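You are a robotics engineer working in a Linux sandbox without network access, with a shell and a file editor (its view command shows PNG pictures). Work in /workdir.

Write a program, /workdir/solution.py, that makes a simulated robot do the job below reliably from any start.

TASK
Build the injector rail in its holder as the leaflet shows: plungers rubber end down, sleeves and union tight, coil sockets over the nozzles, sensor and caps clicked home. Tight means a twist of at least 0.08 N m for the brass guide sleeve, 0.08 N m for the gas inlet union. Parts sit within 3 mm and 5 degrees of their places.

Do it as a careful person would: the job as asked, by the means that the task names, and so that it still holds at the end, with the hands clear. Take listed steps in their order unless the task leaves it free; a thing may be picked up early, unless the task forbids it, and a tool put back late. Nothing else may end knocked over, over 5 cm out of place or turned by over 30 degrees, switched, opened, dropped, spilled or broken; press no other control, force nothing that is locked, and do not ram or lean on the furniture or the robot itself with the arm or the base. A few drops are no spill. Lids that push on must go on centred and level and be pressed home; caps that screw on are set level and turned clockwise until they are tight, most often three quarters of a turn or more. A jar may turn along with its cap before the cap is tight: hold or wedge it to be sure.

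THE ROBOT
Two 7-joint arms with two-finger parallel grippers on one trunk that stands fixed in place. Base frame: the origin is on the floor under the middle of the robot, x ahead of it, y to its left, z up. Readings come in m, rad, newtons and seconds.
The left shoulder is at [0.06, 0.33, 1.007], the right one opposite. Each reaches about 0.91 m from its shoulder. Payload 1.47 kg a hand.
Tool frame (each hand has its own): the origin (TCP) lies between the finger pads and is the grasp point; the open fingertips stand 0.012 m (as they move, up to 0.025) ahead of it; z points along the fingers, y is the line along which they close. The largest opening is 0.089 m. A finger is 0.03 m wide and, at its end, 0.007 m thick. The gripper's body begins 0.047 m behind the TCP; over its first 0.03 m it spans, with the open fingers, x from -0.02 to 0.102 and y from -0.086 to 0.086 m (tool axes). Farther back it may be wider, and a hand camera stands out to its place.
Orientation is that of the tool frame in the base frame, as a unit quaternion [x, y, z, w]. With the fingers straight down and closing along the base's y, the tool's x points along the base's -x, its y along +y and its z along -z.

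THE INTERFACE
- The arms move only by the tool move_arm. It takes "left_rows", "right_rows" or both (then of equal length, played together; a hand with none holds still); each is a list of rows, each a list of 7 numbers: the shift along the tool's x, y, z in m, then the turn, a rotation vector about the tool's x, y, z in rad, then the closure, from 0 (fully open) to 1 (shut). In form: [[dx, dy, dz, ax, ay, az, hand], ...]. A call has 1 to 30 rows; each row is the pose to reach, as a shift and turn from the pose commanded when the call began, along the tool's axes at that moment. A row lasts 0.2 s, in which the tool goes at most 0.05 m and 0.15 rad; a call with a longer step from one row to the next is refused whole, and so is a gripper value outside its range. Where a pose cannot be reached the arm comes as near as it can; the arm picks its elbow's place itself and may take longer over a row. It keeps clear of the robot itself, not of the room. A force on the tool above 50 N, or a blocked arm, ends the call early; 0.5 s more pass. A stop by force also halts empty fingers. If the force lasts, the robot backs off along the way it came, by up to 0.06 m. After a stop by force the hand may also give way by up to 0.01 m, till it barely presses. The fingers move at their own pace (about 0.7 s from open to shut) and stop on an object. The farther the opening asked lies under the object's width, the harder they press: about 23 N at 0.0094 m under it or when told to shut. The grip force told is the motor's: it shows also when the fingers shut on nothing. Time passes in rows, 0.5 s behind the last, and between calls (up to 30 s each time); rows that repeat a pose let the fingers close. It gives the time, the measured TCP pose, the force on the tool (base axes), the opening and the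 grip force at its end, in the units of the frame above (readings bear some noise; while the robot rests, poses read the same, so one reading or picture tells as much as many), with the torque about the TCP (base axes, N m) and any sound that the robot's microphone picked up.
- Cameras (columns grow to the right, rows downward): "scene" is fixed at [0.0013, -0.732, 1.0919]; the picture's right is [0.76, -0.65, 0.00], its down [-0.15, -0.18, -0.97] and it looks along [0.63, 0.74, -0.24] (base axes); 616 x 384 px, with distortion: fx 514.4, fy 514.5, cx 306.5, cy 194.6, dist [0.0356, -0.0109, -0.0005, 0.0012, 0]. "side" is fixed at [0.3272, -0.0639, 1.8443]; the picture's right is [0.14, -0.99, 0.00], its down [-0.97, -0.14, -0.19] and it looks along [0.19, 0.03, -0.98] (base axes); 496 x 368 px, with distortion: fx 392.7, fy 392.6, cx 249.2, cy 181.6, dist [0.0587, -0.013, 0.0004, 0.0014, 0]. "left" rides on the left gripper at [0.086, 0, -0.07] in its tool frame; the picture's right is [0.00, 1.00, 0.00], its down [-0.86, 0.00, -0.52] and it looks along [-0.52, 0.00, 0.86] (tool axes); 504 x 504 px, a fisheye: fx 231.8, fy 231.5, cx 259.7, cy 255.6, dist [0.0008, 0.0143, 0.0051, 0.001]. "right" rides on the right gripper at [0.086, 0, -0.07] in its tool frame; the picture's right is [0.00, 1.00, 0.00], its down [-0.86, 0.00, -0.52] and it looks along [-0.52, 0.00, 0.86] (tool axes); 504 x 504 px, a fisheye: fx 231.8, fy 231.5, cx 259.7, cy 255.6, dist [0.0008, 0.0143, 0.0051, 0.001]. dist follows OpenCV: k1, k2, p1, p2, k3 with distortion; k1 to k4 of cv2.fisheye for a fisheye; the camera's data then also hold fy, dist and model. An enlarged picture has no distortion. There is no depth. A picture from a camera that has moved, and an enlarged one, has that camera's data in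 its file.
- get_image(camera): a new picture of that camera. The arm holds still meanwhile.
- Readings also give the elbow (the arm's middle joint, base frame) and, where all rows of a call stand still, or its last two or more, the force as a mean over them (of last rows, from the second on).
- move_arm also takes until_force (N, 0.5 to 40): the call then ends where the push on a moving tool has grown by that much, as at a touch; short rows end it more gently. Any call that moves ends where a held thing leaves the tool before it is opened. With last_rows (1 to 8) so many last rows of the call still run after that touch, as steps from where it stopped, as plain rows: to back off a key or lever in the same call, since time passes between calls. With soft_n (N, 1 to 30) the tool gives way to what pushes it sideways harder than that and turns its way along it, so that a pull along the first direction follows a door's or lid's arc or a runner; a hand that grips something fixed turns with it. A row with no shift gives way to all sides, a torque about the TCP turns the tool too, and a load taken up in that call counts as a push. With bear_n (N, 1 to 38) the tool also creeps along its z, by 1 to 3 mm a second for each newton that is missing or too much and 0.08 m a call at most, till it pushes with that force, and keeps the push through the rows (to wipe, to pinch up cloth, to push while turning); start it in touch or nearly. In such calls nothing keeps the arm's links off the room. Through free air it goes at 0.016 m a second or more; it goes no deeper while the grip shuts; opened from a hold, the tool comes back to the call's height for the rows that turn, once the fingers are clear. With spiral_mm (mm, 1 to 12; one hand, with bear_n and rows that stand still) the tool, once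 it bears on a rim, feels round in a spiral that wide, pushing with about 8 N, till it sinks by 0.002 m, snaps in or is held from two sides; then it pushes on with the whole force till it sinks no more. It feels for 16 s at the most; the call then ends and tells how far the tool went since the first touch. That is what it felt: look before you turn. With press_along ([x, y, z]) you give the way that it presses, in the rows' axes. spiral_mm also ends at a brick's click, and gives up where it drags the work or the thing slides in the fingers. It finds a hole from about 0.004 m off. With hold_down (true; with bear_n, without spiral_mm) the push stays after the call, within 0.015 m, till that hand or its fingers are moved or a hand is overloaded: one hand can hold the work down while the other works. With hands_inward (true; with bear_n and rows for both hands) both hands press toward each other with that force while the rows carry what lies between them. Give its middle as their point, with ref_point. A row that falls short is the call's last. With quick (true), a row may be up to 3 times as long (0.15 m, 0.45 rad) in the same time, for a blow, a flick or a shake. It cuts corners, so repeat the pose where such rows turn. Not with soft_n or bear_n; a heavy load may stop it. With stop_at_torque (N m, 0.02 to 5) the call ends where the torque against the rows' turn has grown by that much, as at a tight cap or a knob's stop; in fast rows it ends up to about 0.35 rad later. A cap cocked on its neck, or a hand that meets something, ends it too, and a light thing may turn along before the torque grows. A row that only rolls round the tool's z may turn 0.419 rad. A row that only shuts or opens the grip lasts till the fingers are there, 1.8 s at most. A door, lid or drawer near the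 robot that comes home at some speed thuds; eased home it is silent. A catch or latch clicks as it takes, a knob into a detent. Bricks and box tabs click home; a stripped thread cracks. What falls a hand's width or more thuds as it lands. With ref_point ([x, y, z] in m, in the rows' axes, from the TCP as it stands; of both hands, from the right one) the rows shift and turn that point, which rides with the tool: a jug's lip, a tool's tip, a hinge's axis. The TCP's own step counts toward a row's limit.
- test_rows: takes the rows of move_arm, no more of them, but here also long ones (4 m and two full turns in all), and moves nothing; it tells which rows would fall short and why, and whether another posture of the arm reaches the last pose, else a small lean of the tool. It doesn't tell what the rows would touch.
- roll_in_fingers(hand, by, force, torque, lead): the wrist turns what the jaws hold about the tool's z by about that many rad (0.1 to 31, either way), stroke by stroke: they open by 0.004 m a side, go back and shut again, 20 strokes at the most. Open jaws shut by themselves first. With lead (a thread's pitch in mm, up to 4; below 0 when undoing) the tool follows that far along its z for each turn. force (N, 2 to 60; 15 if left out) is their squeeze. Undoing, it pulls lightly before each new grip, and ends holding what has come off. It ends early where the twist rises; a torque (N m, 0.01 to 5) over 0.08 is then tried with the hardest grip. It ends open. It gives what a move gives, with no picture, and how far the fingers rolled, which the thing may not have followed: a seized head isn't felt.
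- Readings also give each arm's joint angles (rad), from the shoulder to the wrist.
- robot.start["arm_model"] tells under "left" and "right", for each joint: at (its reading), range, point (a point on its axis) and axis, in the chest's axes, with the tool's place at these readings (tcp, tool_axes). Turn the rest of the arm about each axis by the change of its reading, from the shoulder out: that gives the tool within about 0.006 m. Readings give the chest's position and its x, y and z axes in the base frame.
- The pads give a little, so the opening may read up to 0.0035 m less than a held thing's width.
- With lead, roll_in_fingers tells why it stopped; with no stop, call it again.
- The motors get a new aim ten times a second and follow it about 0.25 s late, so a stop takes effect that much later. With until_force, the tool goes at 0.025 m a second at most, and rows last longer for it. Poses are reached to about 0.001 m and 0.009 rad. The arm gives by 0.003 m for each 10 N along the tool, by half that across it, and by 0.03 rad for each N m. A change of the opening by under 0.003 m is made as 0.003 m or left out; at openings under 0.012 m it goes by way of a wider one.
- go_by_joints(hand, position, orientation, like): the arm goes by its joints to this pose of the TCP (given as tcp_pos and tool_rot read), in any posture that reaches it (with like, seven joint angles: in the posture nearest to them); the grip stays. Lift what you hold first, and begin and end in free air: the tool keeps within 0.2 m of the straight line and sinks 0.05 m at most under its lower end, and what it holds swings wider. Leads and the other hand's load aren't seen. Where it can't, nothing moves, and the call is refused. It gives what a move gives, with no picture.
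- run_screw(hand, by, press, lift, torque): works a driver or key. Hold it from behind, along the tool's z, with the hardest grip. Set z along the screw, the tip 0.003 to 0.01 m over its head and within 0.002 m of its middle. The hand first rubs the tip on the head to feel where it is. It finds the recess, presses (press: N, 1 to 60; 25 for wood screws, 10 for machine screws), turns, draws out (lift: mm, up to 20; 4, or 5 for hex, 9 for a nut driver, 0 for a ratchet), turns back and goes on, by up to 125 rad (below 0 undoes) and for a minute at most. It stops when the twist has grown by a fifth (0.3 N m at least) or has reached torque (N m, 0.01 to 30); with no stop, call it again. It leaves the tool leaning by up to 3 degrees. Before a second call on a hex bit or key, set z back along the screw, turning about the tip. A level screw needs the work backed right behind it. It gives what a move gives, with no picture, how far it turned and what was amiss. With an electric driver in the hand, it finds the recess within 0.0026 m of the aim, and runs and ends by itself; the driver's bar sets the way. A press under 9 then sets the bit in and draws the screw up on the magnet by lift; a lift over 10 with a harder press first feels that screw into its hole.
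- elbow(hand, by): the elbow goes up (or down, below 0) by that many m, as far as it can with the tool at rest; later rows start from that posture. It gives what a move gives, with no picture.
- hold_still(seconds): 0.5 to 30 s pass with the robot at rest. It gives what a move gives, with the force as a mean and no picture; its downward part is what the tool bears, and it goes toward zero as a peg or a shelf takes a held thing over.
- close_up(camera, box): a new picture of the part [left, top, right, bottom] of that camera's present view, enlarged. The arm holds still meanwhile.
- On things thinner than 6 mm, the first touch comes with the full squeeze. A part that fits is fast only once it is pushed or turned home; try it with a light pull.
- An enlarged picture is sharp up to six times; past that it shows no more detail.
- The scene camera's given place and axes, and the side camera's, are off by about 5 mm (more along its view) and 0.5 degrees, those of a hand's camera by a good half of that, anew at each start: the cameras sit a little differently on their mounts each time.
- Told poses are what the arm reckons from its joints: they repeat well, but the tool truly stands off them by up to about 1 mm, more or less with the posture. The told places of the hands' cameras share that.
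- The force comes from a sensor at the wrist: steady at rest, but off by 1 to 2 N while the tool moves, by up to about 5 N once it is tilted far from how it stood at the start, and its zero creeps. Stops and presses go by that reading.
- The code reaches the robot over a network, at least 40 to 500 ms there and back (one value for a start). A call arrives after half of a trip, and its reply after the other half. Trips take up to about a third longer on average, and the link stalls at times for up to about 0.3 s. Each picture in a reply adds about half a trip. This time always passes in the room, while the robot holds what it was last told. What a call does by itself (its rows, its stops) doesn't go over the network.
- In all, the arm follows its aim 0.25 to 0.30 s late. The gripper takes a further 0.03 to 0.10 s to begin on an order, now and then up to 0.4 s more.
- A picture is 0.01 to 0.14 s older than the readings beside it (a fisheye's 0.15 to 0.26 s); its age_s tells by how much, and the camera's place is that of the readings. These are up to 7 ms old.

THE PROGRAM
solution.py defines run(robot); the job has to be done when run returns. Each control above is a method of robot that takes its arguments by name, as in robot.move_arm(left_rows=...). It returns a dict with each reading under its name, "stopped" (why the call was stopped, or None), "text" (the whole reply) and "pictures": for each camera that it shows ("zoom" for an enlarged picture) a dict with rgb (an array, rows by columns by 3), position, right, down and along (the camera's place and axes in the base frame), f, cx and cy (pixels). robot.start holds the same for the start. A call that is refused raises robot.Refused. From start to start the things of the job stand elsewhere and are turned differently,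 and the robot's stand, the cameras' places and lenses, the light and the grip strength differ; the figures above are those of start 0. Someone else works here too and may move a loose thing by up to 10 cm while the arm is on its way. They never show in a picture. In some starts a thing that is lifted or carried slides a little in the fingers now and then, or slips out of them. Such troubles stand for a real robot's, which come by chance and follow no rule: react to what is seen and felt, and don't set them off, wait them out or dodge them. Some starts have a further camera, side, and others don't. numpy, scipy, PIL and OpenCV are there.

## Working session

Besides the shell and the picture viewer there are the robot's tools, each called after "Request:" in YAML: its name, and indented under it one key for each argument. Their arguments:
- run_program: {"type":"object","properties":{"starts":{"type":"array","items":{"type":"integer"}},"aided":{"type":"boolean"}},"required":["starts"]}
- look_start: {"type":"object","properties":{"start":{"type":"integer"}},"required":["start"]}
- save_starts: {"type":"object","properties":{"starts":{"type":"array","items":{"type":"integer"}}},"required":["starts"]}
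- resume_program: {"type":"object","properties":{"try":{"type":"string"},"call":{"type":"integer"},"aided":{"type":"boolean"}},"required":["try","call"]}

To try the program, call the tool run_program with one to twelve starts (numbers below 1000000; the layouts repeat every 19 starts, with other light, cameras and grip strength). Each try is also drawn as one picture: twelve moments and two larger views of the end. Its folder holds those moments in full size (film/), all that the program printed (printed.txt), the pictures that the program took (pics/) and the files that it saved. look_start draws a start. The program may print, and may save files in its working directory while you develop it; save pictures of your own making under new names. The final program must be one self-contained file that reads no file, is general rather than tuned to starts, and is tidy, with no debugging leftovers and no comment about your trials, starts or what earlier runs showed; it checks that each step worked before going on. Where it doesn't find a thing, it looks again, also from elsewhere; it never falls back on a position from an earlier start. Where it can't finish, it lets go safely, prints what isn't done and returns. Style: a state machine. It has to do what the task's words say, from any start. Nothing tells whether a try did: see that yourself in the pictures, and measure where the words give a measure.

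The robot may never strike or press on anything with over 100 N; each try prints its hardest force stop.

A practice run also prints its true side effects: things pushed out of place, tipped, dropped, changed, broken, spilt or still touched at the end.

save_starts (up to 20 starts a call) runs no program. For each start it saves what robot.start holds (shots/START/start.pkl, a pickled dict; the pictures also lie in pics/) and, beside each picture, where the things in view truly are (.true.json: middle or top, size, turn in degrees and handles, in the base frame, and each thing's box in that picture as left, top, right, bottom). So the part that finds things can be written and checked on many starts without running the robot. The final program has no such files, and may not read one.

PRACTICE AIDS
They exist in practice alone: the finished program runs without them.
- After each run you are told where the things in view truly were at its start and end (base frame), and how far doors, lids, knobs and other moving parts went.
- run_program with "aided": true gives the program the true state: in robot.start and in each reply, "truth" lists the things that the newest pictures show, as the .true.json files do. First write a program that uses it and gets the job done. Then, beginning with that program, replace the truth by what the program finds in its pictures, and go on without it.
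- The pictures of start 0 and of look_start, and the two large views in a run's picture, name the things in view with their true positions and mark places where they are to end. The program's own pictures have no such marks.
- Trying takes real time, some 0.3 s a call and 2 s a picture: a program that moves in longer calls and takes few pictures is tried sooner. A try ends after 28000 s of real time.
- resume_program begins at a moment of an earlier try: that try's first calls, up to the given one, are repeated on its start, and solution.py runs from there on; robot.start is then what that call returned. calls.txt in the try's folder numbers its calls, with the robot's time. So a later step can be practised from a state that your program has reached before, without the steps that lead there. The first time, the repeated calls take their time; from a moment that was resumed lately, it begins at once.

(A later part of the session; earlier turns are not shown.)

```bash
cd /workdir && cat src/c_*.py src/d_*.py
```

```text
# ---------------------------------------------------------------- arms

UPPER_ARM, FOREARM, FOREARM_KINK, WRIST_OFFSET, TOOL_LENGTH = 0.2977, 0.3511, 0.222, 0.076, 0.2468
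FULL_OPENING = 0.0888
USUAL_BENCH_HEIGHT = 0.74
DOWNWARD = np.diag([-1.0, 1.0, -1.0])


class Setback(Exception):
    """A step did not go as planned; the state machine takes stock and tries again."""


def tool_axes(yaw, lean=(0.0, 0.0, 0.0)):
    """Fingers down, turned by yaw about the vertical, then leaned by a level rotation vector."""
    return turn(lean) @ turn(UP * yaw) @ DOWNWARD


def yaw_and_lean(axes):
    upright = shortest_turn(UP, -axes[:, 2])
    return heading((upright.T @ axes @ DOWNWARD)[:, 0]), turn_vector(upright)


def closure_for(opening):
    """The gripper order that gives this opening."""
    return float(np.clip(1 - opening / FULL_OPENING, 0, 1))


def between(start, corners, step):
    """Poses along straight lines from the start through the corners, a row's step apart."""
    poses = []
    for corner in corners:
        swing = turn_vector(start.R.T @ corner.R)
        count = int(np.ceil(max(np.linalg.norm(corner.p - start.p) / step, np.linalg.norm(swing) / 0.13, 1e-9)))
        poses += [Pose(start.p + (corner.p - start.p) * part, start.R @ turn(swing * part))
                  for part in np.arange(1, count + 1) / count]
        start = corner
    return poses


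class Arm:
    """One arm with its gripper: what it can reach, and its moves. Heights count from the bench as it finds it."""

    def __init__(self, robot, hand, readings):
        self.robot, self.hand, self.readings = robot, hand, readings
        self.side = 1 if hand == "left" else -1
        self.told_shoulder = np.add(readings["chest position"], robot.start["arm_model"][hand]["point"][1])
        self.bench = USUAL_BENCH_HEIGHT
        self.closure = 0.0

    def reading(self, name):
        return np.array(self.readings[f"{self.hand}_{name}"])

    def told_pose(self):
        return Pose(self.reading("tcp_pos"), Rotation.from_quat(self.reading("tool_rot")).as_matrix())

    @property
    def pose(self):
        return self.told_pose().shifted(-UP * self.bench)

    @property
    def shoulder(self):
        return self.told_shoulder - UP * self.bench

    @property
    def width(self):
        return float(self.reading("width"))

    @property
    def twist(self):
        """How far the upper arm or the forearm has rolled; they wander as the arm moves about."""
        joints = self.reading("joint angles")
        return max(abs(joints[2]), 0.4 * abs(joints[4]))

    def is_at(self, goal):
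        miss = self.pose.inverse() @ goal
        return np.linalg.norm(miss.p) < 3 * MM and np.linalg.norm(turn_vector(miss.R)) < 0.03

    def call(self, control, **arguments):
        reply = getattr(self.robot, control)(**arguments)
        self.readings.update(reply)
        return reply

    def posture(self, places, axes, swivel=0.0):
        """For tool poses: the reach to spare, the roll of the last joint, the bend of the wrist, the wrist's place,
        and the angle between the way that the wrist bends and straight down."""
        ahead = axes[..., 2]
        flange = places - TOOL_LENGTH * ahead
        forearm = unit(flange - self.shoulder)
        for _ in range(6):
            out = unit(forearm - (forearm * ahead).sum(-1, keepdims=True) * ahead)
            line = flange - WRIST_OFFSET * out - self.shoulder
            span = np.linalg.norm(line, axis=-1, keepdims=True)
            line = line / span
            rise = unit(UP - line[..., 2:] * line)
            rise = np.cos(swivel) * rise + np.sin(swivel) * self.side * np.cross(rise, line)
            cosine = (FOREARM ** 2 + span ** 2 - UPPER_ARM ** 2) / (2 * FOREARM * span)
            dip = np.arccos(np.clip(cosine, -1, 1)) + FOREARM_KINK
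            forearm = unit(forearm + np.cos(dip) * line - np.sin(dip) * rise)
        roll = np.arctan2(-(out * axes[..., 1]).sum(-1), (out * axes[..., 0]).sum(-1))
        bend = np.arccos(np.clip((forearm * ahead).sum(-1), -1, 1))
        over = np.sin(dip) * line + np.cos(dip) * rise
        askew = np.arccos(np.clip(-(over * ahead).sum(-1) / np.maximum(np.sin(bend), 1e-6), -1, 1))
        return UPPER_ARM + FOREARM - span[..., 0], roll, bend, flange - WRIST_OFFSET * out, askew

    def strain(self, places, axes):
        """For tool poses: 0 where the arm is at ease, more near its limits and infinite beyond them."""
        spare, roll, bend, wrist, askew = self.posture(places, axes)
        from_other_arm = np.linalg.norm(wrist - self.shoulder * (1, -1, 1), axis=-1)
        margins = np.array([(spare - 0.004) / 0.04, (0.45 - spare) / 0.08, (2.85 - np.abs(roll)) / 0.7,
                            (bend - 0.33) / 0.3, (2.5 - bend) / 0.4, (1.9 - askew) / 0.5, (from_other_arm - 0.28) / 0.08])
        return np.where(margins.min(0) > 0, (np.maximum(1 - margins, 0) ** 2).sum(0), np.inf)

    def way(self, start, goal, roll):
        """Poses along a straight line that turn the way round which keeps the last joint off its stops."""
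        (yaw0, lean0), (yaw1, lean1) = yaw_and_lean(start.R), yaw_and_lean(goal.R)
        ways = []
        for swing in (yaw1 - yaw0 + np.pi) % (2 * np.pi) - np.pi + 2 * np.pi * np.array([0, -1, 1]):
            count = int(np.ceil((abs(swing) + np.linalg.norm(lean1 - lean0)) / 0.9 + 1e-9))
            poses = [Pose(start.p + (goal.p - start.p) * part,
                          tool_axes(yaw0 + swing * part, lean0 + (lean1 - lean0) * part))
                     for part in np.arange(count + 1) / count]
            rolls = self.posture(np.array([pose.p for pose in poses]), np.array([pose.R for pose in poses]), 0.4)[1]
            end = np.unwrap(np.r_[roll, rolls])[-1]
            ways.append((abs(end) + 0.03 * abs(swing), end, poses[1:]))
        return min(ways, key=lambda way: way[0])[1:]

    def route(self, goals):
        """The corners of a path from here through the goals."""
        poses, roll = [self.pose], -self.side * self.reading("joint angles")[6]
        for goal in goals:
            roll, more = self.way(poses[-1], goal, roll)
            poses += more
        return poses[1:]

    def rows(self, poses):
        """Poses as rows, with turn vectors that run on smoothly past half a turn."""
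        here, swing, rows = self.pose.inverse(), np.zeros(3), []
        for step in (here @ pose for pose in poses):
            short = turn_vector(step.R)
            long = short - 2 * np.pi * unit(short)
            swing = long if np.linalg.norm(long - swing) < np.linalg.norm(short - swing) else short
            rows.append([*step.p, *swing, self.closure])
        return {f"{self.hand}_rows": rows}

    def can_follow(self, corners):
        """Whether the joints allow this path, from the posture that the arm has now."""
        return "every row is in reach" in self.robot.test_rows(**self.rows(corners))["text"]

    def follow(self, corners, step, **options):
        """Goes along straight lines through the corners and comes to rest, unless it is stopped or falls short."""
        poses = between(self.pose, corners, step) + [corners[-1]] * 2
        while True:
            part, poses = poses[:24], poses[24:]
            reply = self.call("move_arm", **self.rows(part), **options)
            if reply["stopped"] or not poses or ("out of reach" in reply["text"] and not self.is_at(part[-1])):
                return reply

    def go_by_joints(self, goal):
        """Goes to a pose near the shoulder, in the posture that has the elbow up."""
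        like = [-self.side * heading(goal.p - self.shoulder), -0.6, 0.0, 2.3, 0.0, 1.4,
                -self.side * self.posture(goal.p, goal.R)[1]]
        self.call("go_by_joints", hand=self.hand, position=list(goal.p + UP * self.bench),
                  orientation=list(Rotation.from_matrix(goal.R).as_quat()), like=like)

    def set_opening(self, opening):
        self.closure = closure_for(opening)
        return self.call("move_arm", **self.rows([self.pose]))


# ---------------------------------------------------------------- pictures

# Each colour as its log red/green, log blue/green and log green beside the bench's, and how far these spread.
COLOURS = {
    "bench": ((0, 0, -0.05), (0.05, 0.04, 0.25)),
    "steel": ((0.22, 0.16, 0.45), (0.06, 0.07, 0.35)),
    "black": ((0.26, 0.19, -0.6), (0.08, 0.07, 0.28)),
    "wood": ((0.62, -0.08, -0.05), (0.1, 0.08, 0.3)),
    "brass": ((0.42, -0.4, 0.3), (0.09, 0.13, 0.4)),
    "red": ((1.15, -0.15, -0.7), (0.22, 0.15, 0.4)),
    "blue": ((-0.35, 0.8, -0.1), (0.25, 0.22, 0.45)),
}
COLOUR_INDEX = {colour: index for index, colour in enumerate(COLOURS)}
SHINY = ("steel", "brass")


def told_pose(picture):
    axes = np.array([picture["right"], picture["down"], picture["along"]]).T
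    return Pose(picture["position"], Rotation.from_matrix(axes).as_matrix())


class View:
    """An enlarged picture from a hand camera."""

    def __init__(self, picture, eye):
        self.rgb, self.eye, self.told = picture["rgb"], eye, told_pose(picture)
        self.f, self.centre = picture["f"], np.array([picture["cx"], picture["cy"]])
        self.size = np.array(self.rgb.shape[1::-1])
        self.fingers = finger_shape(eye.arm.width)

    @cached_property
    def pose(self):
        return (self.told @ self.eye.correction).shifted(-UP * self.eye.arm.bench)

    @cached_property
    def tool(self):
        return (self.told @ self.eye.mount.inverse()).shifted(-UP * self.eye.arm.bench)

    def forget(self, *names):
        for name in names:
            vars(self).pop(name, None)

    def project(self, points):
        local = self.pose.to_local(points)
        return local[..., :2] / np.maximum(local[..., 2:], 1e-4) * self.f + self.centre

    def holds(self, pixels, margin=0):
        inside = (pixels >= margin) & (pixels <= self.size - 1 - margin)
        return inside[..., 0] & inside[..., 1]

    def rays(self, pixels):
        return np.concatenate([(pixels - self.centre) / self.f, np.ones_like(pixels[..., :1])], -1)

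    def on_bench(self, pixels):
        """Where the rays through these pixels meet the bench."""
        pose = self.pose
        rays = self.rays(pixels) @ pose.R.T
        return pose.p - rays * pose.p[2] / np.minimum(rays[..., 2:], -1e-3)

    def from_above(self, image, corner, pitch, size, blend=cv2.INTER_LINEAR):
        """A level rectangle of an image of this view, with x along the columns and y along the rows."""
        pose = self.pose
        lens = np.array([[self.f, 0, self.centre[0]], [0, self.f, self.centre[1]], [0, 0, 1]])
        warp = lens @ pose.R.T @ np.array([EX * pitch, EY * pitch, corner - pose.p]).T
        return cv2.warpPerspective(image, warp, size, flags=cv2.WARP_INVERSE_MAP | blend)

    def mask(self, solids, pose, grow=0):
        """The pixels that these solids cover."""
        mask = np.zeros(self.rgb.shape[:2], np.uint8)
        for solid in solids:
            corners = pose.to_world(solid.corners)
            ahead = self.pose.to_local(corners)[:, 2] > 0.01
            if ahead.sum() > 2:
                hull = cv2.convexHull(np.round(self.project(corners[ahead])).astype(np.int32))
                cv2.fillConvexPoly(mask, hull, 1)
        return cv2.dilate(mask, np.ones((2 * grow + 1,) * 2, np.uint8)) > 0

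    def tints(self):
        tones = np.log(cv2.GaussianBlur(self.rgb.astype(np.float32), (0, 0), 0.9) + 6)
        return np.dstack([tones[..., 0] - tones[..., 1], tones[..., 2] - tones[..., 1], tones[..., 1]])

    def bench_among(self, tints):
        """The bench's tint and brightness in this picture."""
        coarse = tints[::4, ::4]
        bench = (np.abs(coarse[..., :2] - self.eye.bench_tint) < 0.09).all(2)
        return np.median(coarse[bench], 0) if bench.sum() > 50 else np.r_[self.eye.bench_tint, 4.6]

    @cached_property
    def likeness(self):
        """For each colour, how much each pixel speaks for it (100) or against it (-100); 0 on the hand."""
        tints = self.tints()
        coarse, usual = np.ascontiguousarray(tints[::4, ::4]), self.bench_among(tints)
        weight = (np.abs(coarse - usual) < (0.1, 0.1, 0.6)).all(2).astype(np.float32)
        local = ((cv2.GaussianBlur(coarse * weight[..., None], (0, 0), 7) + 1e-3 * usual)
                 / (cv2.GaussianBlur(weight, (0, 0), 7)[..., None] + 1e-3))
        tints -= cv2.resize(local.astype(np.float32), tuple(self.size))
        gaps = np.array([np.sqrt(np.square(tints - np.float32(centre)) @ np.float32(spread) ** -2)
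                         for centre, spread in COLOURS.values()])
        rival = np.minimum(np.minimum(gaps[0], 3.5), gaps.min(0) + 1.5)
        likeness = np.clip((rival - gaps) / 1.5, -1, 1)
        likeness[0] = np.clip((3 - gaps[0]) / 1.5, -1, 1)
        likeness[:, self.mask(self.fingers.solids, self.tool, 3)] = 0
        return (likeness * 100).astype(np.int8)

    def explain(self, thing):
        """Pixels that a known thing accounts for say nothing about other things."""
        for colour in set(thing.shape.colours):
            solids = [solid for solid, own in zip(thing.shape.solids, thing.shape.colours) if own == colour]
            covered = self.mask(solids, thing.pose, 2 + int(self.f / 200))
            if (thing.kind, colour) in ((HOLDER, "black"), (BLOCK, "wood"), (RAIL, "steel")):
                covered &= self.likeness[1:].max(0) <= np.maximum(self.likeness[COLOUR_INDEX[colour]], 30)
            self.likeness[:, covered] = 0


class Eye:
    """A hand camera."""

    def __init__(self, arm, picture):
        self.arm, self.lens = arm, {key: picture[key] for key in ("f", "cx", "cy", "dist")}
        self.size = np.array(picture["rgb"].shape[1::-1])
        self.mount = arm.told_pose().inverse() @ told_pose(picture)
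        self.correction = Pose()
        self.bench_tint = None

    def pixel(self, direction):
        """Where a direction in the camera's axes falls in its fisheye picture."""
        angle = angle_between(direction, UP)
        bent = angle * (1 + self.lens["dist"] @ angle ** np.array([2, 4, 6, 8]))
        return np.array([self.lens["cx"], self.lens["cy"]]) + self.lens["f"] * bent * unit(direction[:2])

    def enlarge(self, direction, half_angle):
        half = np.clip(half_angle * self.lens["f"], self.size[0] / 12, self.size[0] / 4)
        middle = np.clip(self.pixel(direction), half, self.size - half - 1)
        frame = [int(round(value)) for value in (*(middle - half), *(middle + half))]
        return View(self.arm.robot.close_up(camera=self.arm.hand, box=frame)["pictures"]["zoom"], self)

    def wide_view(self):
        """The widest picture that the fingers hardly reach into."""
        return self.enlarge(np.array([0, -0.29, 1]), 0.52)

    def close_view(self, point, radius):
        """A picture of what lies within this radius of a point."""
        direction = (self.arm.pose @ self.mount @ self.correction).to_local(point)
        return self.enlarge(direction, radius / np.linalg.norm(direction))

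    def calibrate(self, views):
        """Finds the bench's tint and height and the camera's true seat, from the marks on the bench."""
        tints = np.vstack([view.tints()[::6, ::6, :2].reshape(-1, 2) for view in views])
        self.bench_tint = np.median(tints[tints[:, 0] < np.percentile(tints[:, 0], 60)], 0)
        for search, wobble in ((20, False), (5, True)):
            matches = match_marks(views, search)
            if len(matches) < 60:
                raise Setback(f"the {self.arm.hand} camera finds too few marks on the bench")
            self._adjust(views, matches, wobble)
            for view in views:
                view.forget("pose", "tool", *["likeness"] * wobble)

    def _adjust(self, views, matches, wobble):
        """Makes matched rays meet on the bench; with wobble each view may be off a little by itself."""
        places, axes = np.array([view.told.p for view in views]), np.array([view.told.R for view in views])

        def misses(values):
            errors = values[:6] + (values[7:].reshape(-1, 6) if wobble else np.zeros((len(views), 6)))
            eyes, turned = places + np.einsum("nij,nj->ni", axes, errors[:, :3]), axes @ turn(errors[:, 3:])
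            spots = []
            for columns in (matches[:, :4], matches[:, 4:]):
                view = columns[:, 0].astype(int)
                rays = np.einsum("nij,nj->ni", turned[view], columns[:, 1:])
                spots.append(eyes[view, :2] + rays[:, :2] * (values[6] - eyes[view, 2:]) / rays[:, 2:])
            miss = (spots[0] - spots[1]).ravel() / (0.3 * MM)
            return np.r_[miss / (1 + miss ** 2) ** 0.25, (values[7:].reshape(-1, 2, 3) / [[3e-4], [1e-3]]).ravel()]

        guess = np.r_[self.correction.p, turn_vector(self.correction.R), self.arm.bench, [0] * 6 * len(views) * wobble]
        best = least_squares(misses, guess, x_scale=1e-3, ftol=1e-4).x
        self.correction, self.arm.bench = Pose(best[:3], turn(best[3:6])), best[6]


def match_marks(views, search, half=16, pitch=0.7 * MM, reach=0.48):
    """Pairs of (view, ray) that point at the same scratch on the bench."""
    grains, masks, matches = [], [], []
    for view in views:
        bench = cv2.morphologyEx((view.likeness[0] > 0).astype(np.uint8), cv2.MORPH_CLOSE, np.ones((5, 5)))
        masks.append(cv2.erode(bench, np.ones((31, 31)), borderValue=0))
        red = np.log(view.rgb[..., 0].astype(np.float32) + 3)
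        grains.append(cv2.GaussianBlur(red, (0, 0), 0.8) - cv2.GaussianBlur(red, (0, 0), 4))

    def patch(index, spot, width):
        return views[index].from_above(grains[index], spot - width * pitch * (EX + EY), pitch, (2 * width + 1,) * 2)

    for first, view in enumerate(views):
        marks = cv2.goodFeaturesToTrack(grains[first], 45, 0.02, 22, mask=masks[first], blockSize=11)
        for spot in [] if marks is None else view.on_bench(marks[:, 0].astype(float)):
            for second, other in enumerate(views):
                pixel = other.project(spot)
                if (second == first or max(np.linalg.norm(spot - each.pose.p) for each in (view, other)) > reach
                        or not other.holds(pixel) or not masks[second][int(pixel[1]), int(pixel[0])]):
                    continue
                peak = sharp_peak(cv2.matchTemplate(patch(second, spot, half + search), patch(first, spot, half),
                                                    cv2.TM_CCOEFF_NORMED))
                if peak is not None:
                    twin = spot + np.r_[peak - search, 0] * pitch
                    matches.append([first, *view.rays(view.project(spot)), second, *other.rays(other.project(twin))])
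    return np.array(matches)


def sharp_peak(scores):
    """The column and row of the highest score, to a fraction, if it is high and falls off to all sides."""
    _, best, _, (column, row) = cv2.minMaxLoc(scores)
    if best < 0.72 or not (0 < column < len(scores) - 1 and 0 < row < len(scores) - 1):
        return None
    near = scores[row - 1:row + 2, column - 1:column + 2]
    slope = np.array([near[1, 2] - near[1, 0], near[2, 1] - near[0, 1]]) / 2
    twist = (near[2, 2] + near[0, 0] - near[0, 2] - near[2, 0]) / 4
    bend = np.array([[near[1, 2] + near[1, 0] - 2 * best, twist], [twist, near[2, 1] + near[0, 1] - 2 * best]])
    return (column, row) - np.linalg.solve(bend, slope) if np.linalg.eigvalsh(bend)[1] < -0.008 else None
```

```bash
cd /workdir && cat src/e_*.py src/f_*.py
```

```text
# ---------------------------------------------------------------- measuring things by their edges

def in_sight(view, points, thing, covers):
    """Which of these points of a thing are in the picture and behind neither the fingers nor another thing."""
    keep = view.holds(view.project(points), 4)
    covers = [(cover.shape, cover.pose) for cover in covers if cover is not thing
              and np.linalg.norm(cover.middle - thing.middle) < cover.shape.radius + thing.shape.radius + 0.06]
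    for shape, pose in [(view.fingers, view.tool), *covers]:
        keep[keep] = ~shape.hides(pose.to_local(points[keep]), pose.to_local(view.pose.p),
                                  0.5 * MM if shape is view.fingers else -0.2 * MM)
    return keep


def edge_marks(view, thing, reach, covers, pivot):
    """For each edge point in sight: the offsets and strengths of the picture's edges across it, its weight,
    how its offset grows with a shift and a turn about the pivot, and the size of a pixel there."""
    camera = view.pose
    points, tangents, lengths = thing.shape.edges_seen(thing.pose.to_local(camera.p))
    points, tangents = thing.pose.to_world(points), tangents @ thing.pose.R.T
    keep = in_sight(view, points, thing, covers)
    if keep.sum() < 8:
        return None
    points, tangents, lengths = points[keep], tangents[keep], lengths[keep]
    pixels, sight = view.project(points), unit(points - camera.p)
    across = np.cross(sight, tangents)
    weights = lengths * np.linalg.norm(across, axis=1)
    across = unit(across)
    along = unit(view.project(points + 1e-4 * tangents) - pixels)
    normal = np.c_[-along[:, 1], along[:, 0]]
    gain = ((view.project(points + 1e-4 * across) - pixels) * normal).sum(1) / 1e-4
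    gain = np.where(np.abs(gain) < 1, 1, gain)

    step = max(0.5, np.median(np.abs(gain)) * 0.1 * MM)
    steps = np.arange(-(count := int(reach * np.median(np.abs(gain)) / step) + 8), count + 1) * step
    lines = pixels[:, None] + steps[:, None] * normal[:, None]
    profile = sum(np.sqrt(cv2.remap(view.rgb, (lines + side * along[:, None]).astype(np.float32), None,
                                    cv2.INTER_LINEAR, borderMode=cv2.BORDER_REPLICATE) + np.float32(4))
                  for side in np.array([-2, 0, 2]) * step) / 3
    kernel = np.arange(-5, 6) * np.exp(-np.arange(-5, 6) ** 2 / 6)
    slope = np.linalg.norm(cv2.filter2D(profile, -1, kernel[None] / kernel[6:].sum()), axis=2)
    before, here, after = slope[:, :-2], slope[:, 1:-1], slope[:, 2:]
    strength = np.where((here > before) & (here >= after), here ** 2 / (here ** 2 + 0.5), 0)
    offsets = steps[1:-1] + step * (after - before) / (2 * np.maximum(2 * here - before - after, 1e-6))
    best = np.argsort(-strength * np.exp(-(steps[1:-1] / steps[-1]) ** 2), axis=1)[:, :6]
    return (np.take_along_axis(offsets, best, 1) / gain[:, None], np.take_along_axis(strength, best, 1), weights,
            np.c_[across, np.cross(points - pivot, across)], 1 / np.abs(gain))


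def fit_edges(thing, views, spread, axes=np.eye(3), reach=4 * MM, covers=(), riders=()):
    """Moves a thing, with any that ride on it, onto their edges in the views. spread tells how far it may shift
    and turn along the axes. Gives the fitted thing and the share of the edges that the pictures show."""
    expected, thing = thing, Thing(thing.kind, thing.pose)
    freedoms = np.kron(np.eye(2), axes) * np.maximum(spread, 1e-6)
    share = 0.0
    for blurs in ((reach / 4, reach / 6, reach / 9), (0.5 * MM, 0.4 * MM, 0.3 * MM), (0.25 * MM,) * 4):
        group = [thing, *(Thing(rider.kind, thing.pose @ expected.pose.inverse() @ rider.pose) for rider in riders)]
        marks = [edge_marks(view, member, reach, [*covers, *group], thing.middle) for view in views for member in group]
        marks = [mark for mark in marks if mark is not None]
        if not marks:
            return thing, 0.0
        offsets, strength, lengths, rates, pixel = (np.concatenate(column) for column in zip(*marks))
        weights = lengths * min(1 / (2 * MM), 30 * len(views) ** 0.5 / lengths.sum())

        def support(change, blur):
            misses = offsets - (change @ rates.T)[..., None]
            return strength * np.exp(-0.5 * misses ** 2 / (blur ** 2 + (0.5 * pixel[:, None]) ** 2))

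        change = np.zeros(6)
        if reach > 2 * MM:
            loosest = np.argsort(spread[:3])[1:]
            trials = grid(*[np.linspace(-0.75, 0.75, 9) * reach] * 2) @ np.c_[axes.T[loosest], np.zeros((2, 3))]
            change = trials[np.argmax(support(trials, reach / 8).max(2) @ lengths)]
        strayed = np.linalg.solve(freedoms, np.r_[thing.middle - expected.middle,
                                                  turn_vector(thing.pose.R @ expected.pose.R.T)])
        for blur in np.repeat(blurs, 3):
            pulls = support(change, blur)
            total = pulls.sum(1)
            aims = (pulls * offsets).sum(1) / (total + 1e-9)
            scaled = rates @ freedoms
            trust = scaled.T * weights * total / (total + 0.15) / (0.3 * MM) ** 2
            change = freedoms @ np.linalg.solve(trust @ scaled + np.eye(6), trust @ aims - strayed)
        thing.pose = thing.pose.turned(turn(change[3:]), thing.middle).shifted(change[:3])
        share = support(change, 0.4 * MM).max(1) @ lengths / lengths.sum()
        reach = 1.5 * MM
    return thing, float(share)


def foot_likeness(view, thing, height, covers):
    """How much the end face at this height looks like the foot, from -1 to 1. A plunger's rubber is dark, where
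    steel is lighter or mirrors the green bench; a cap's hole is darker than the ring round it."""
    tints, samples = view.tints(), []
    for radii in ((2, 3, 4), (6.5, 7, 7.5))[:1 + (thing.kind is CAP)]:
        points = thing.pose.to_world(np.vstack([ring(radius, height / MM, corners=10) for radius in radii]) * MM)
        columns, rows = np.round(view.project(points[in_sight(view, points, thing, covers)])).astype(int).T
        if len(rows) < 10:
            return 0.0
        samples.append(np.median(tints[rows, columns], 0))
    redness, _, brightness = samples[0] - (samples[1] if thing.kind is CAP else view.bench_among(tints))
    darkness = -brightness - 0.3 if thing.kind is CAP else 1.5 * min(redness, 0.25) - brightness - 1
    return float(np.clip(darkness / 0.4, -1, 1))


def right_way_round(thing, views, covers):
    """A thing's pose, turned end for end if it is a plunger or a cap whose foot shows at its other end."""
    length, against = thing.shape.corners[:, 2].max(), 0.0
    for view in views if thing.kind in (PLUNGER, CAP) else ():
        eye = thing.pose.to_local(view.pose.p)
        height, side = (length, 1) if eye[2] > length / 2 else (0.0, -1)
        facing = side * unit(eye - UP * height)[2]
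        if facing > 0.25:
            against += side * facing * foot_likeness(view, thing, height, covers)
    return thing.pose @ Pose(UP * length, turn(EX * np.pi)) if against > 0 else thing.pose


# ---------------------------------------------------------------- finding things by their colours

MAP_CORNER, MAP_PITCH, MAP_SIZE = np.array([0.2, -0.7, 0.0]), 2 * MM, (420, 700)
SIGHT_RANGE = 0.48


def colour_map(views, colours, height):
    """How much the views agree on these colours at this height, over the whole bench."""
    total, weight = np.zeros((2, *MAP_SIZE[::-1]), np.float32)
    for view in views:
        likeness = view.likeness[[COLOUR_INDEX[colour] for colour in colours]].max(0)
        seen = view.from_above((likeness.astype(np.int16) + 150).astype(np.uint8), MAP_CORNER + UP * height,
                               MAP_PITCH, MAP_SIZE, cv2.INTER_NEAREST)
        reach = np.sqrt(max(SIGHT_RANGE ** 2 - (view.pose.p[2] - height) ** 2, 0))
        below = np.round((view.pose.p - MAP_CORNER)[:2] / MAP_PITCH).astype(int)
        near = cv2.circle(np.zeros_like(seen), below.tolist(), int(reach / MAP_PITCH), 1, -1) * (seen > 0)
        total += (seen - np.float32(150)) * near
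        weight += near
    return total / (weight + 0.2) / 100


def map_points(rows, columns):
    return MAP_CORNER + np.c_[columns, rows, np.zeros(len(rows))] * MAP_PITCH


def colour_agreement(shape, pose, shifts, views):
    """For each shift of the pose: how much colour the shape accounts for, and how well it agrees, from -1 to 1."""
    points, normals, colours = (column[::max(1, len(shape.skin[0]) // 400)] for column in shape.skin)
    index, shiny = np.array([COLOUR_INDEX[colour] for colour in colours]), np.isin(colours, SHINY)
    points, normals = pose.to_world(points), normals @ pose.R.T
    total, weight = np.zeros((2, len(shifts)))
    for view in views:
        sight = unit(view.pose.p - points)
        facing = (sight * normals).sum(1)
        mirrors_bench = 2 * facing * normals[:, 2] < sight[:, 2]
        seen = (facing > 0) & ~(shiny & mirrors_bench)
        pixels = view.project(points[seen] + shifts[:, None])
        inside = view.holds(pixels)
        columns, rows = np.moveaxis(np.where(inside[..., None], pixels + 0.5, 0).astype(int), -1, 0)
        total += (view.likeness[index[seen], rows, columns] * inside) @ facing[seen] / 100
        weight += inside @ facing[seen]
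    return total, total / (weight + 1)


def match_colours(kind, rest, spot, views):
    """The place and heading near a spot at which a kind's colours fit best: how much, how well, and the pose."""
    stride, swing = max(3 * MM, kind.shape.radius / 12), np.pi / 9
    spins = not (kind.turned and abs(rest.axis[2]) > 0.9)
    best, yaws = (-np.inf,), np.arange(18 if spins else 1) * swing
    while stride > MM:
        shifts, before = np.c_[grid(*[np.arange(-2, 3) * stride] * 2), np.zeros(25)], best[0]
        for yaw in yaws:
            pose = Pose(spot, turn(UP * yaw)) @ rest
            total, agreement = colour_agreement(kind.shape, pose, shifts, views)
            i = np.argmax(total)
            if total[i] > best[0] + 1e-6:
                best = total[i], agreement[i], pose.shifted(shifts[i]), spot + shifts[i], yaw
        if best[0] < before + 0.02 * abs(best[0]) + 1:
            stride, swing = stride / 2, swing / 2
        spot, yaws = best[3], best[4] + swing / 2 * np.array([-1, 0, 1] if spins else [0])
    return best[:3]


def views_of(points, views, most):
    """The nearest views that show one of these points."""
    showing = [view for view in views if view.holds(view.project(points), 8).any()]
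    return sorted(showing, key=lambda view: np.linalg.norm(view.pose.p - points.mean(0)))[:most]


# ---------------------------------------------------------------- what is where

ON_A_FLOOR = np.array([5 * MM, 5 * MM, 0.7 * MM, 0.003, 0.003, 0.2])
IN_A_SEAT = np.array([1 * MM, 1 * MM, 2 * MM, 0.02, 0.02, 0.2])


def upright_prism(mask, z0, z1):
    """The convex outline of a mask over the bench, as a solid between two heights."""
    hull = cv2.approxPolyDP(cv2.convexHull(cv2.findNonZero(mask.astype(np.uint8))), 2, True)[:, 0]
    return Solid(*(map_points(hull[:, 1], hull[:, 0]) / MM + UP * z for z in (z0, z1)))


class Scene:
    """The bench with the things on it. Its top is at z = 0."""

    def __init__(self):
        self.things = []
        self.bench = None
        self.seats = [Seat(step, place, self) for step in STEPS for place in step.places]

    def all(self, kind):
        return [thing for thing in self.things if thing.kind is kind]

    def missing(self):
        return [kind for kind in KINDS if len(self.all(kind)) < kind.count]

    def built(self):
        """The parts that are home, the rail first."""
        return [seat.part for seat in self.seats if seat.part]

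    def loose(self):
        return [thing for thing in self.things if thing.kind in (RAIL, *SMALL_PARTS) and thing not in self.built()]

    def outline_bench(self, views):
        agreement = colour_map(views, ["bench"], 0.0)
        top = cv2.morphologyEx((agreement > 0.5).astype(np.uint8), cv2.MORPH_OPEN, np.ones((9, 9)))
        self.bench = Shape(bench=[upright_prism(top, -1000, 1000)])

    def find_leaflet(self, views):
        """The leaflet is the broadest white on the bench; its foot is the straight edge that faces the robot."""
        agreement = colour_map(views, ["steel"], 0.0)
        rows, columns = np.nonzero(agreement > 0.2)
        paper = np.zeros(agreement.shape, np.uint8)
        paper[rows, columns] = self.bench.distance(map_points(rows, columns)) < 0
        paper = cv2.morphologyEx(cv2.morphologyEx(paper, cv2.MORPH_CLOSE, np.ones((5, 5))), cv2.MORPH_OPEN, np.ones((5, 5)))
        count, labels, sizes, _ = cv2.connectedComponentsWithStats(paper)
        if count < 2 or sizes[1:, cv2.CC_STAT_AREA].max() * MAP_PITCH ** 2 < 0.012:
            return
        paper = labels == 1 + np.argmax(sizes[1:, cv2.CC_STAT_AREA])
        rows = np.flatnonzero(paper.any(1))
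        front = paper[rows].argmax(1)
        apart = len(rows) // 3
        slope = np.median((front[apart:] - front[:-apart]) / apart)
        offset = np.median(front - slope * rows)
        ends = rows[np.abs(front - slope * rows - offset) < 3][[0, -1]]
        right, left = map_points(ends, slope * ends + offset)
        guess = Thing(LEAFLET, Pose((left + right) / 2, turn(UP * heading(right - left))))
        self.add(fit_edges(guess, views, ON_A_FLOOR, reach=12 * MM)[0], views)

    def outline_clutter(self, views):
        """Adds whatever large things the views have left unexplained, to keep clear of."""
        agreement = colour_map(views, ["bench"], 10 * MM)
        other = cv2.morphologyEx((agreement < -0.2).astype(np.uint8), cv2.MORPH_CLOSE, np.ones((5, 5)))
        count, labels = cv2.connectedComponents(cv2.morphologyEx(other, cv2.MORPH_OPEN, np.ones((27, 27))))
        for label in range(1, count):
            spread = other & cv2.dilate((labels == label).astype(np.uint8), np.ones((25, 25)))
            self.add(Thing(Kind("clutter", 0, Shape(spacing=5, steel=[upright_prism(spread, 0, 25)])), Pose()), views)

    def add(self, thing, views):
        self.things.append(thing)
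        for view in views:
            view.explain(thing)

    def explain(self, views):
        """Blanks what the views show of known things and of the room round the bench."""
        for view in views:
            pixels = grid(*(np.arange(2, size, 4) for size in view.size[::-1]))[:, ::-1].astype(float)
            beyond = (self.bench.distance(view.on_bench(pixels)) > -4 * MM).reshape(-1, (view.size[0] + 1) // 4)
            view.likeness[:, cv2.resize(beyond.astype(np.uint8), tuple(view.size)) > 0] = 0
            for thing in self.things:
                view.explain(thing)

    def forget_moved(self, views):
        """Drops the loose things in whose place the views show something else."""
        for thing in self.loose() + self.all(BLOCK):
            showing = [view for view in views if view.holds(view.project(thing.pose.to_world(thing.shape.corners))).all()]
            if len(showing) > 1 and colour_agreement(thing.shape, thing.pose, np.zeros((1, 3)), showing)[1][0] < -0.4:
                self.things.remove(thing)

    def floor(self, kind, rest, spot):
        """The height on which a part would rest at a spot."""
        floors = [0.0]
        for thing in self.things if kind in SMALL_PARTS else ():
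            x, y, _ = np.abs(thing.pose.to_local(spot)) / MM
            if thing.kind is BLOCK and x < 90 and y < 26:
                slim = kind in (PLUNGER, SENSOR) and abs(rest.axis[2]) > 0.9
                in_hole = slim and np.hypot(np.subtract(BLOCK_HOLES, x), y).min() < 7
                floors.append(BLOCK_HOLE_FLOOR + 2 * (kind is SENSOR) if in_hole else BLOCK_HEIGHT)
            elif thing.kind is RAIL and x < 120 and y < 17:
                floors.append(round(thing.pose.p[2] / MM) + RAIL_HEIGHT)
            elif thing.kind is HOLDER and x < 150 and y < 31.2:
                floors.append(HOLDER_FLOOR)
        return max(floors) * MM

    @staticmethod
    def hints(kind, rest, views):
        """Spots at which the views show a kind's colours, at the height that they have in this rest."""
        points, normals, colours = kind.shape.skin
        top = normals @ rest.R[2] > 0.4
        points = rest.to_world(points[top])
        width = points[:, :2].std(0).mean() / MAP_PITCH
        spots = []
        for lift in (0, 9 * MM) if kind is PLUNGER and rest is kind.rests[0] else (0,):
            agreement = colour_map(views, set(colours[top]), points[:, 2].mean() + lift)
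            smooth = cv2.GaussianBlur(np.maximum(agreement, 0), (0, 0), 0.6 * width)
            peaks = (smooth == cv2.dilate(smooth, np.ones((2 * int(width) + 3,) * 2))) & (smooth > 0.2)
            coloured = map_points(*np.nonzero(agreement > 0.5))
            for spot in map_points(*np.nonzero(peaks))[np.argsort(-smooth[peaks])[:2 * kind.count + 2]]:
                for _ in range(0 if kind in SMALL_PARTS else 4):
                    spot = np.vstack([spot, coloured[np.linalg.norm(coloured - spot, axis=1) < kind.shape.radius]]).mean(0)
                if all(np.linalg.norm(spot - other) > 5 * MM for other in spots):
                    spots.append(spot)
        return spots

    def guesses(self, kind, views):
        """Poses in which a kind's colours fit the views, with how much they account for; the best first."""
        guesses = []
        for rest in kind.rests:
            for spot in self.hints(kind, rest, views):
                near = views_of(spot + rest.to_world(kind.shape.corners), views, 6 if kind in SMALL_PARTS else 12)
                around = np.c_[grid(*[(-7 * MM, 0, 7 * MM)] * 2), np.zeros(9)] + spot
                for floor in {self.floor(kind, rest, point) for point in around}:
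                    total, agreement, pose = match_colours(kind, rest, spot + UP * floor, near)
                    if agreement > 0.2:
                        guesses.append((total, Thing(kind, pose), rest, floor, near))
        return sorted(guesses, key=lambda guess: -guess[0])

    def finds(self, kind, views):
        """Fitted things of a kind, each with how sure it is; the surest first."""
        finds = []
        for total, guess, rest, floor, near in self.guesses(kind, views):
            if any(sureness > 0.3 and total < 0.75 * other_total and np.linalg.norm(other.middle - guess.middle) < 0.015
                   for sureness, other_total, other in finds):
                continue
            ways = 1 if kind.turned and abs(rest.axis[2]) > 0.9 else 4 if kind is COIL else 2
            for _ in range(ways):
                guess.pose = guess.pose.turned(turn(UP * 2 * np.pi / ways), guess.middle)
                thing, share = fit_edges(guess, near[:5], ON_A_FLOOR, reach=7 * MM + kind.shape.radius / 60,
                                         covers=self.things)
                agreement = colour_agreement(kind.shape, thing.pose, np.zeros((1, 3)), near)[1][0]
                if abs(self.floor(kind, rest, thing.middle) - floor) < MM:
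                    finds.append((share * max(agreement, 0) ** 0.5, total, thing))
        return sorted(finds, key=lambda find: -find[0])

    def search(self, views, kinds):
        """Adds the missing things of these kinds that the explained views show."""
        for kind in kinds:
            for sureness, _, thing in self.finds(kind, views) if len(self.all(kind)) < kind.count else ():
                if sureness > 0.2 and len(self.all(kind)) < kind.count and not self.overlaps(thing):
                    thing.pose = right_way_round(thing, views_of(thing.middle[None], views, 6), self.things)
                    self.add(thing, views)

    def search_seats(self, views):
        """Adds missing parts that have fallen into an open seat of theirs."""
        first_open = next((seat.kind for seat in self.seats if not seat.part), None)
        for seat in self.seats:
            if seat.kind is first_open and seat.kind in self.missing() and not seat.part:
                guess = Thing(seat.kind, seat.pose.shifted(UP * seat.slack))
                thing, share = fit_edges(guess, views, IN_A_SEAT, covers=self.things)
                if share > 0.55 and not any(seat.holds(other) for other in self.loose()):
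                    self.add(thing, views)

    def overlaps(self, thing):
        core = thing.middle + 0.7 * (thing.pose.to_world(thing.shape.cloud[::7]) - thing.middle)
        return any(other.shape.distance(other.pose.to_local(core)).min() < -MM for other in self.things
                   if other.kind is not BLOCK or thing.kind not in (PLUNGER, SENSOR))

    def blockers(self, shape, pose, margin, besides=()):
        """The things that come within a margin of a shape at this pose."""
        corners = pose.to_world(shape.corners)
        low, high = corners.min(0) - margin, corners.max(0) + margin
        for thing in self.things:
            if thing not in besides and np.linalg.norm(thing.middle - np.clip(thing.middle, low, high)) < thing.shape.radius:
                points = thing.pose.to_world(thing.shape.cloud)
                points = points[((points > low) & (points < high)).all(1)]
                if len(points) and shape.distance(pose.to_local(points)).min() < margin:
                    yield thing

    def fits(self, shape, pose, margin, besides=(), above_bench=0.8 * MM):
        return (pose.to_world(shape.corners)[:, 2].min() > above_bench
                and not any(self.blockers(shape, pose, margin, besides)))

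    def hand_fits(self, arm, tool, opening, margin, besides=(), above_bench=0.8 * MM):
        wrist = Pose(arm.posture(tool.p, tool.R)[3])
        return (self.fits(hand_shape(opening), tool, margin, besides, above_bench)
                and self.fits(WRIST, wrist, 10 * MM, above_bench=10 * MM))

    def has_room(self, shape, pose, moving):
        """Whether a shape would rest well within the bench and clear of all but the thing that is being moved."""
        return (self.bench.distance(pose.to_world(shape.corners)).max() < -0.02
                and not any(self.blockers(shape, pose, 0.02, [moving])))

    def free_spots(self, besides):
        """Spots on the near part of the bench, each with the room that there is round it."""
        spots = grid(np.arange(0.3, 0.7, 0.02), np.arange(-0.5, 0.51, 0.02), [0.0])
        room = -self.bench.distance(spots)
        for thing in self.things:
            if thing not in besides:
                points = thing.pose.to_world(thing.shape.cloud[::9])[:, :2]
                room = np.minimum(room, cKDTree(points).query(spots[:, :2])[0])
        return spots, room
```

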